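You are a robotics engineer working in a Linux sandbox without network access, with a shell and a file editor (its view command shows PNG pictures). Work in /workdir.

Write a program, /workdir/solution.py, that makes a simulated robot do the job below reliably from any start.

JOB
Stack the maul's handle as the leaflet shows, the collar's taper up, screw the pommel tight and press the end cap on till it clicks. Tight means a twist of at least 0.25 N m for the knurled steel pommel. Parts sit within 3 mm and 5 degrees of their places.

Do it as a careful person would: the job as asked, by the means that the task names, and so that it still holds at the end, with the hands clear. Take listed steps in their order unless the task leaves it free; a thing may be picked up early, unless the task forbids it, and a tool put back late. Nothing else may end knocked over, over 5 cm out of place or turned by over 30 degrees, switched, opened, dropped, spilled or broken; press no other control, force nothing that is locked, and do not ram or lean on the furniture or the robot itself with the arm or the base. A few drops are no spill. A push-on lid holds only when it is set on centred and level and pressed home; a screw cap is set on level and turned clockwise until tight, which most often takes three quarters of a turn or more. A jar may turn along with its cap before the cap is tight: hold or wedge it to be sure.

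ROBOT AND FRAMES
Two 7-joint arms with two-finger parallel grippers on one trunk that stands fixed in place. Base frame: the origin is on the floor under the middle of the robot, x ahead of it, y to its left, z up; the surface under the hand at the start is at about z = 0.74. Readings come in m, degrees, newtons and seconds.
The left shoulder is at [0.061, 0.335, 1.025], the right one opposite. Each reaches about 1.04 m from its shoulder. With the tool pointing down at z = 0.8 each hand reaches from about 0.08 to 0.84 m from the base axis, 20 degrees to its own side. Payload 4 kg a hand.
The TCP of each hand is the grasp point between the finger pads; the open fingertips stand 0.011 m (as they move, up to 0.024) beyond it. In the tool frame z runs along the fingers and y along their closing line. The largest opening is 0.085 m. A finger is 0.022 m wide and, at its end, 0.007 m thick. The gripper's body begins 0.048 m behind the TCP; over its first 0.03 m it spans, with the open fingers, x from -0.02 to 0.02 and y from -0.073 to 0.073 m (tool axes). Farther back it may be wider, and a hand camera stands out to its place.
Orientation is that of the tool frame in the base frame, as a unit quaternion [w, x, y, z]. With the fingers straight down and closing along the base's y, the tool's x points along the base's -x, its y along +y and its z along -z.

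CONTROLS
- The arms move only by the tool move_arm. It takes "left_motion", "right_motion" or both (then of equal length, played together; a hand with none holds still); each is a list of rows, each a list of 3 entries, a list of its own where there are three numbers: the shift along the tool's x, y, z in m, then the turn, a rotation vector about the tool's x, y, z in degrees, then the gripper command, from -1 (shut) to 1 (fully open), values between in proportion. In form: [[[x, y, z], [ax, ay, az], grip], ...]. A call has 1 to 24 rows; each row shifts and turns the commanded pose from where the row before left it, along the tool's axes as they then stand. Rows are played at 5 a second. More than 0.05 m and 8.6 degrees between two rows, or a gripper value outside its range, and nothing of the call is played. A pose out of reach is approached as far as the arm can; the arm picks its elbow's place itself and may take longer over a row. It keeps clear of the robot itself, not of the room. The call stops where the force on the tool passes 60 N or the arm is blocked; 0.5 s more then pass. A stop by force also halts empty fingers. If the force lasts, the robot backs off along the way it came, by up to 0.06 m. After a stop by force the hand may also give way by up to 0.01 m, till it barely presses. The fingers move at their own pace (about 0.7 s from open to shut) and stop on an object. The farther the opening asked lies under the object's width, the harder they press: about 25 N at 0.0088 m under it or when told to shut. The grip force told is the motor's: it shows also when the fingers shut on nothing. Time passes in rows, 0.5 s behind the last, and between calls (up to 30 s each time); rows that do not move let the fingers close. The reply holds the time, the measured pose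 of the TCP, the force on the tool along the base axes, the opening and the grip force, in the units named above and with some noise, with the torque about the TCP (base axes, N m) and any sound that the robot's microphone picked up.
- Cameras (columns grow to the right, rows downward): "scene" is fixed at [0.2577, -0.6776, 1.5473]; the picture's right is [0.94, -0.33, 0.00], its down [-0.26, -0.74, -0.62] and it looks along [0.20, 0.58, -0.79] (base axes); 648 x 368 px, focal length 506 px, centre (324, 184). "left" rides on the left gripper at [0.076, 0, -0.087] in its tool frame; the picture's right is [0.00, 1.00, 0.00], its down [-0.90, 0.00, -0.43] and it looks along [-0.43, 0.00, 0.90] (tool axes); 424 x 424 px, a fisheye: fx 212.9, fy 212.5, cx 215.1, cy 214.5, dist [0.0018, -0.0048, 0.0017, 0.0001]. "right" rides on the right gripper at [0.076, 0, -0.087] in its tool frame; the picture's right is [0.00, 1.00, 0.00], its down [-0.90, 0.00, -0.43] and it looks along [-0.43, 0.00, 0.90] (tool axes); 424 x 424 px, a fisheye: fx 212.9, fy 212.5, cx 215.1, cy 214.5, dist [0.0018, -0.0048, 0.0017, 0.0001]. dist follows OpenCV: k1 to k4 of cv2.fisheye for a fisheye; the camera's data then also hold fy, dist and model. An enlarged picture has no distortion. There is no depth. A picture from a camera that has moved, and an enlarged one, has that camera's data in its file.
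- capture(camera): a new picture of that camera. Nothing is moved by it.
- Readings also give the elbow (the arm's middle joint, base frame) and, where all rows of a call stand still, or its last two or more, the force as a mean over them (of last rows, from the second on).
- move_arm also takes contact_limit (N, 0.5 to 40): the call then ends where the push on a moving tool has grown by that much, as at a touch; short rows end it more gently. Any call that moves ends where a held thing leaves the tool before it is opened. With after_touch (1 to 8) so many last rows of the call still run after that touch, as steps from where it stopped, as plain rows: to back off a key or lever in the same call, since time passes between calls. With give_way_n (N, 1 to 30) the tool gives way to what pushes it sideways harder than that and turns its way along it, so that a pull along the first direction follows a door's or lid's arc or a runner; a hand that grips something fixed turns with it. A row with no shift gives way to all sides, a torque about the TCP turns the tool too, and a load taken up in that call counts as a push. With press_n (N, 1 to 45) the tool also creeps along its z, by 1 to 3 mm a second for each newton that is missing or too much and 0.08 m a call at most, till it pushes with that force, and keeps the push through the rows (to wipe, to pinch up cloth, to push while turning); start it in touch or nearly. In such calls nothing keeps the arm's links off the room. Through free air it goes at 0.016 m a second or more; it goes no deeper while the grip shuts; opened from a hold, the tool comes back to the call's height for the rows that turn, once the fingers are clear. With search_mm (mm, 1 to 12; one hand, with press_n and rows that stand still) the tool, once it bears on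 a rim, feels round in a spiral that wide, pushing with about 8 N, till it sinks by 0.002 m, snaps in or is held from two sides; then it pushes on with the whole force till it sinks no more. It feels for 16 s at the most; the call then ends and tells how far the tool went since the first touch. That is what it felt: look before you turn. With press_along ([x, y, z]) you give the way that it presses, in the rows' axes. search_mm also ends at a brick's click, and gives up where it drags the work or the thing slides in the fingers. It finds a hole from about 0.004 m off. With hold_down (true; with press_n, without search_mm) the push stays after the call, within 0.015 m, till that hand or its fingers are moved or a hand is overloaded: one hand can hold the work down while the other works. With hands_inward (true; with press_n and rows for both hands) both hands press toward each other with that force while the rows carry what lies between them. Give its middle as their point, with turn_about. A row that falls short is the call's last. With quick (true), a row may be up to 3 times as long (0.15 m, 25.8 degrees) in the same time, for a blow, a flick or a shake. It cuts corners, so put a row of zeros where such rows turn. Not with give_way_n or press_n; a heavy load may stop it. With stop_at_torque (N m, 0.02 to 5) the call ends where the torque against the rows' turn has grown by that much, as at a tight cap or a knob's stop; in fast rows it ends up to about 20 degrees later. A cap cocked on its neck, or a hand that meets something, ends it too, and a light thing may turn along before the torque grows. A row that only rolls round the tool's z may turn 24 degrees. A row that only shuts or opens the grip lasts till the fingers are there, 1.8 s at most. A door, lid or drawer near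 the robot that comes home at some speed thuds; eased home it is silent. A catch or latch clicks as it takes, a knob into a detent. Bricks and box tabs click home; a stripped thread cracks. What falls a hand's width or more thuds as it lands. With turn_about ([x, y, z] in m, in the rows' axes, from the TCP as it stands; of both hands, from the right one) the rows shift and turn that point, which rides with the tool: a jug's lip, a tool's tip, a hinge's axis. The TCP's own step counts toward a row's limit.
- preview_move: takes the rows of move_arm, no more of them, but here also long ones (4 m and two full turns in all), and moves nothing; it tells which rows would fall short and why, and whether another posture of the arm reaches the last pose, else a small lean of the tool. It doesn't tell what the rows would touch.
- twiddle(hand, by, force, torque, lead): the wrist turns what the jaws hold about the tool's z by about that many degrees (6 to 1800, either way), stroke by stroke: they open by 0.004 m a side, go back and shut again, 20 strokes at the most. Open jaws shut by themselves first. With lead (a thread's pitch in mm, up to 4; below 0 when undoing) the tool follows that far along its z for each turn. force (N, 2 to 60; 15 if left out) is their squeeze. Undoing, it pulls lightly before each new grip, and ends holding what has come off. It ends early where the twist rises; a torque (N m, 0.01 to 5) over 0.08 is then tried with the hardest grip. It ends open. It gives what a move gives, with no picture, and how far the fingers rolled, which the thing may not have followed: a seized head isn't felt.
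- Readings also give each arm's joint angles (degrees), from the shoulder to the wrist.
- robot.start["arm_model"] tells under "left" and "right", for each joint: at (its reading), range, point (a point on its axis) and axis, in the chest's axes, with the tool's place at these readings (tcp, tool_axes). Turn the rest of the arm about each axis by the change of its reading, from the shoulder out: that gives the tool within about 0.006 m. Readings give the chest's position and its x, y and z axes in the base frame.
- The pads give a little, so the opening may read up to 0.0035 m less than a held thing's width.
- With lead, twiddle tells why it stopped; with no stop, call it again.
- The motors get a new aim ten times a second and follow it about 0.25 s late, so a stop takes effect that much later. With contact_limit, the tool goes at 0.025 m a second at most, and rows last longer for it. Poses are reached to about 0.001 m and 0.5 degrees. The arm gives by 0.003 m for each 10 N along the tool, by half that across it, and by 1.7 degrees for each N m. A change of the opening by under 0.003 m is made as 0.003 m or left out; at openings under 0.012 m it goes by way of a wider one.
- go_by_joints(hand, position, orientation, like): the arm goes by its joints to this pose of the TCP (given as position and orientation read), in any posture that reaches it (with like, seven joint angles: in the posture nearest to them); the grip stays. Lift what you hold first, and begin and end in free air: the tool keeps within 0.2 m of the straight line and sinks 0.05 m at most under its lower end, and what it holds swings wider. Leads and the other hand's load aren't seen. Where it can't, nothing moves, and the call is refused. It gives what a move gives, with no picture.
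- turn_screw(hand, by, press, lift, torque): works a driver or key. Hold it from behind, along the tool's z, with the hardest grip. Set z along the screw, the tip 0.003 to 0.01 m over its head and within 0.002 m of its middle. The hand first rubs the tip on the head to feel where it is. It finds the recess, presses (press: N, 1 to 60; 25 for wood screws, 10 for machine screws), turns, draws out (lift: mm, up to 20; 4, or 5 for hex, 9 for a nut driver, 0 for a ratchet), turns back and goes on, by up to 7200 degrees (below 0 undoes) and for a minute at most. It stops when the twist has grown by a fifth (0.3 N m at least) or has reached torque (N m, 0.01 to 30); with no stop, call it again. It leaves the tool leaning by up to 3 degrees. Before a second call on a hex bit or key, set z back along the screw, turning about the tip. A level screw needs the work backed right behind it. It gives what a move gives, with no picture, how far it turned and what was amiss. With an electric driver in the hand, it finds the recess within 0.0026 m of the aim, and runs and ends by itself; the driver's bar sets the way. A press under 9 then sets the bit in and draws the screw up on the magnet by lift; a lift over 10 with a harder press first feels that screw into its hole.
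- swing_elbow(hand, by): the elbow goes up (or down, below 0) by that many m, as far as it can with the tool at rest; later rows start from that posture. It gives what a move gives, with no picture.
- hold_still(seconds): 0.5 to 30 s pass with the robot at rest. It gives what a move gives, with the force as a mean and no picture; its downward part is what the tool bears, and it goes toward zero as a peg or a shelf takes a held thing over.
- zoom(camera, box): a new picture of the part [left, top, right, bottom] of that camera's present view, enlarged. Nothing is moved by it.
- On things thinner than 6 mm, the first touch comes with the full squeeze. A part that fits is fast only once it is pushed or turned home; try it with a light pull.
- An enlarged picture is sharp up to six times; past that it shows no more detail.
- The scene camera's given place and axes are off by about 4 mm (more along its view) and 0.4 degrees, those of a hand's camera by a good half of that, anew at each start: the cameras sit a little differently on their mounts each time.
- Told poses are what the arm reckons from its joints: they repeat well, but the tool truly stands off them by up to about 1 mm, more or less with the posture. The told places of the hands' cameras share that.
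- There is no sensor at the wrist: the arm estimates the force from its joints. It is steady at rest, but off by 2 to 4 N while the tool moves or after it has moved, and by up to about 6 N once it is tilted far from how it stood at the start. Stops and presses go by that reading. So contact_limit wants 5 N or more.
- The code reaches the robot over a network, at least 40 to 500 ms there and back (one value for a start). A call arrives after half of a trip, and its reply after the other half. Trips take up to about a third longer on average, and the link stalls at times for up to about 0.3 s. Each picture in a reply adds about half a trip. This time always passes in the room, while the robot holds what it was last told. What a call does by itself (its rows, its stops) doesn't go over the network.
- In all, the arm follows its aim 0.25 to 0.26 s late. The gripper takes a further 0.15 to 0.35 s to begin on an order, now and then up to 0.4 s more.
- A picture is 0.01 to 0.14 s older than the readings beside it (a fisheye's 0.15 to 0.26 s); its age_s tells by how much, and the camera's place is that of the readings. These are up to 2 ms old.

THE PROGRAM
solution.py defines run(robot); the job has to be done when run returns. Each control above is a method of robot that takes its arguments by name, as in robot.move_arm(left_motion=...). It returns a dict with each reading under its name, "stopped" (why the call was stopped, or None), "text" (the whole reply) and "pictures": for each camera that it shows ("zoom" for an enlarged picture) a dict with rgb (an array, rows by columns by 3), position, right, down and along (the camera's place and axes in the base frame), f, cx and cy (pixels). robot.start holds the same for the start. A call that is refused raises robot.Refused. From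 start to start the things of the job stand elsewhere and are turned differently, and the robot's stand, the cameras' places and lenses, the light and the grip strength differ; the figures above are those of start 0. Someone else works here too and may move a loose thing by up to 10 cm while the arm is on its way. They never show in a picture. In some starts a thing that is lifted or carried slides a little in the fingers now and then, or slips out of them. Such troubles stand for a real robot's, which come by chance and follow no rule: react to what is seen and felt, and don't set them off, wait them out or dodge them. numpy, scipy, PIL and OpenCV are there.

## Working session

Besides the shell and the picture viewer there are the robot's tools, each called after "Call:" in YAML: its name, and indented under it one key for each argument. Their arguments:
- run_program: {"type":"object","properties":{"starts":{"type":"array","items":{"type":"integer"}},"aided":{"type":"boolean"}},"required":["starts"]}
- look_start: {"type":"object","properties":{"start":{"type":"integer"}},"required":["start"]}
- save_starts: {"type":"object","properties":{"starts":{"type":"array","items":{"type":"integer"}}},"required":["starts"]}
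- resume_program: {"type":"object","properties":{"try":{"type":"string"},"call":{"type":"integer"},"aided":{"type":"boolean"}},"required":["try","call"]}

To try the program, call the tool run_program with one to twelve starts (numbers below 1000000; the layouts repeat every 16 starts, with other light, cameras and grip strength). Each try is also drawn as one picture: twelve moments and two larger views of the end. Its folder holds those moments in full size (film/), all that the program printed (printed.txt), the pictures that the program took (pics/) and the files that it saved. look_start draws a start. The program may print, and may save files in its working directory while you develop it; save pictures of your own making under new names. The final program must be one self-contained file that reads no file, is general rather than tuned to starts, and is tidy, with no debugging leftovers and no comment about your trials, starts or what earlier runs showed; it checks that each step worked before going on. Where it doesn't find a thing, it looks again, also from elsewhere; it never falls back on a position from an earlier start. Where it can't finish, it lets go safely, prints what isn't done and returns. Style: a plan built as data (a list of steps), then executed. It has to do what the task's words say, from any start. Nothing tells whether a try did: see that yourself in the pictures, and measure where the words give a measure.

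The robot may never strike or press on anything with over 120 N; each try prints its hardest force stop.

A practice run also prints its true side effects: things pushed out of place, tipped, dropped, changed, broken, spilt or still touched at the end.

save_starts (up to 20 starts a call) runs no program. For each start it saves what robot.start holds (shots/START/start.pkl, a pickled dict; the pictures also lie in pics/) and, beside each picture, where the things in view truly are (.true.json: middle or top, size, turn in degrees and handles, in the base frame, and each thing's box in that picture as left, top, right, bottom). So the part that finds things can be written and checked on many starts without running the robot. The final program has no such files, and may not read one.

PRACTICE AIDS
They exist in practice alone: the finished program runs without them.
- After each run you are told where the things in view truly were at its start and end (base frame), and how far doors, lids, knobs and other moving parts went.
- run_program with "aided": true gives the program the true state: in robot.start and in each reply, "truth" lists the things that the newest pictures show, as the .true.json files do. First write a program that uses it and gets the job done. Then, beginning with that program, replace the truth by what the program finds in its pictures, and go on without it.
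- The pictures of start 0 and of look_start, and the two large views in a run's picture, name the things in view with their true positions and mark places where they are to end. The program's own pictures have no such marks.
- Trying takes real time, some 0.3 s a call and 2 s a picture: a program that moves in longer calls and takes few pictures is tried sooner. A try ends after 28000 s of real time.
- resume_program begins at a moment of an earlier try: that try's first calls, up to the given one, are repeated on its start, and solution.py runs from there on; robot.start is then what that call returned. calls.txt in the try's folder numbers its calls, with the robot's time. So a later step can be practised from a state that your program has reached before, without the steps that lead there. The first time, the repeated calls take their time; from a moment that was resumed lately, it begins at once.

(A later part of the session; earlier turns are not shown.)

View /tmp/leaf.png

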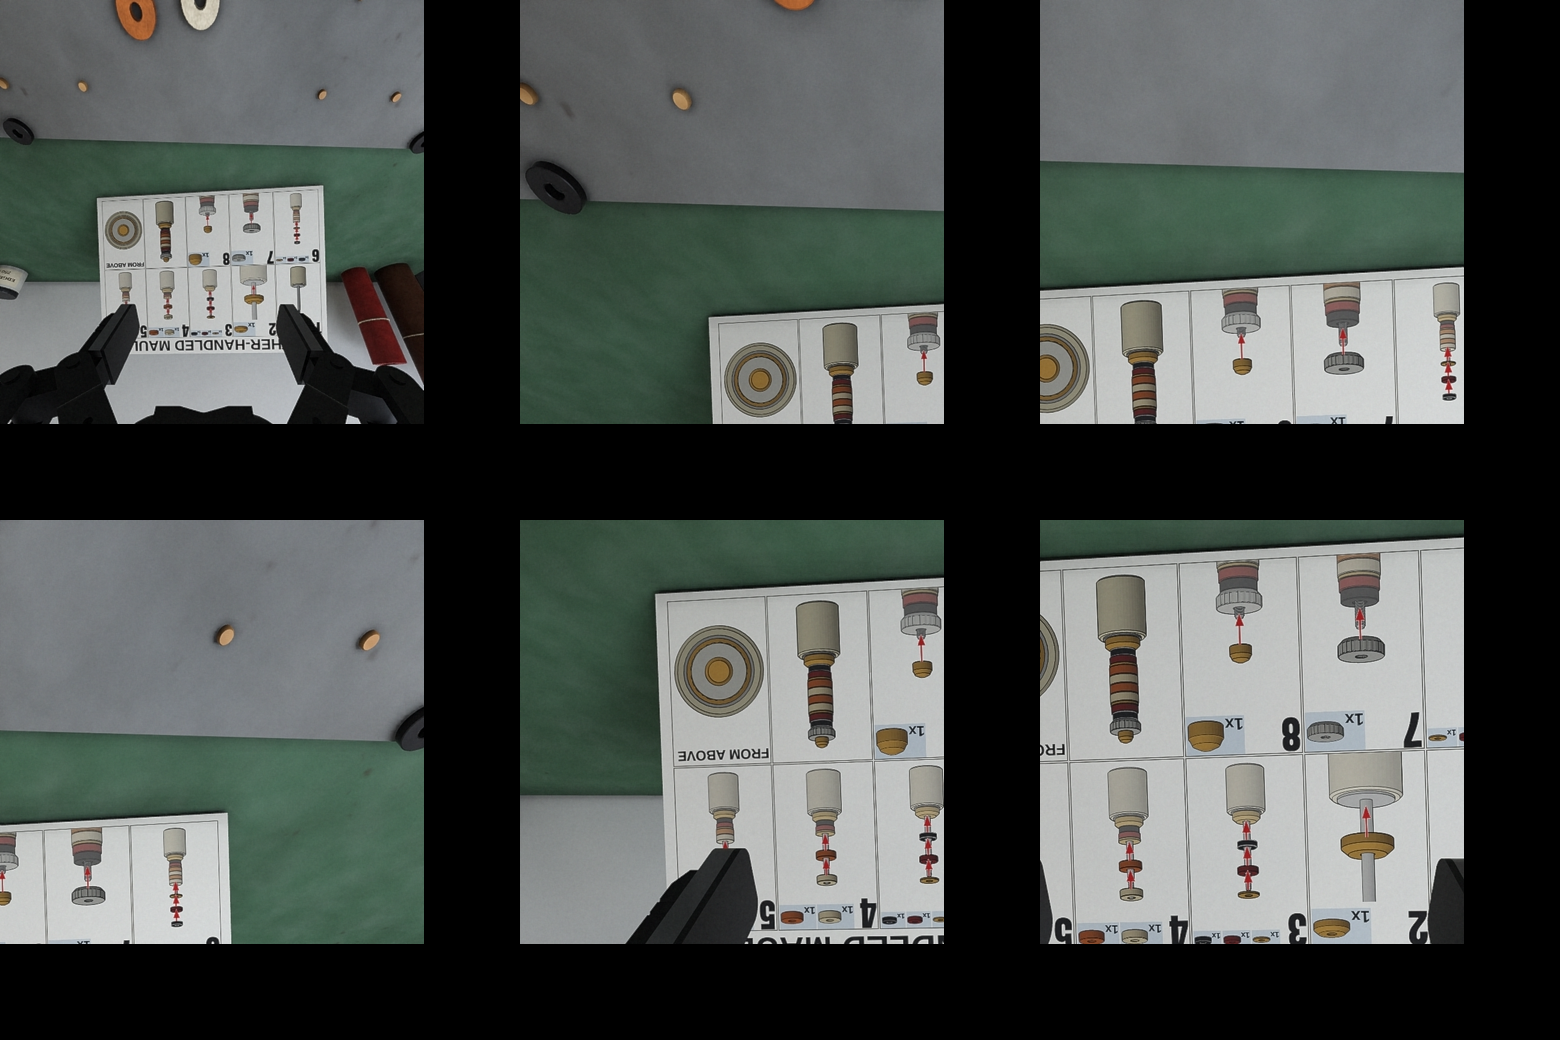

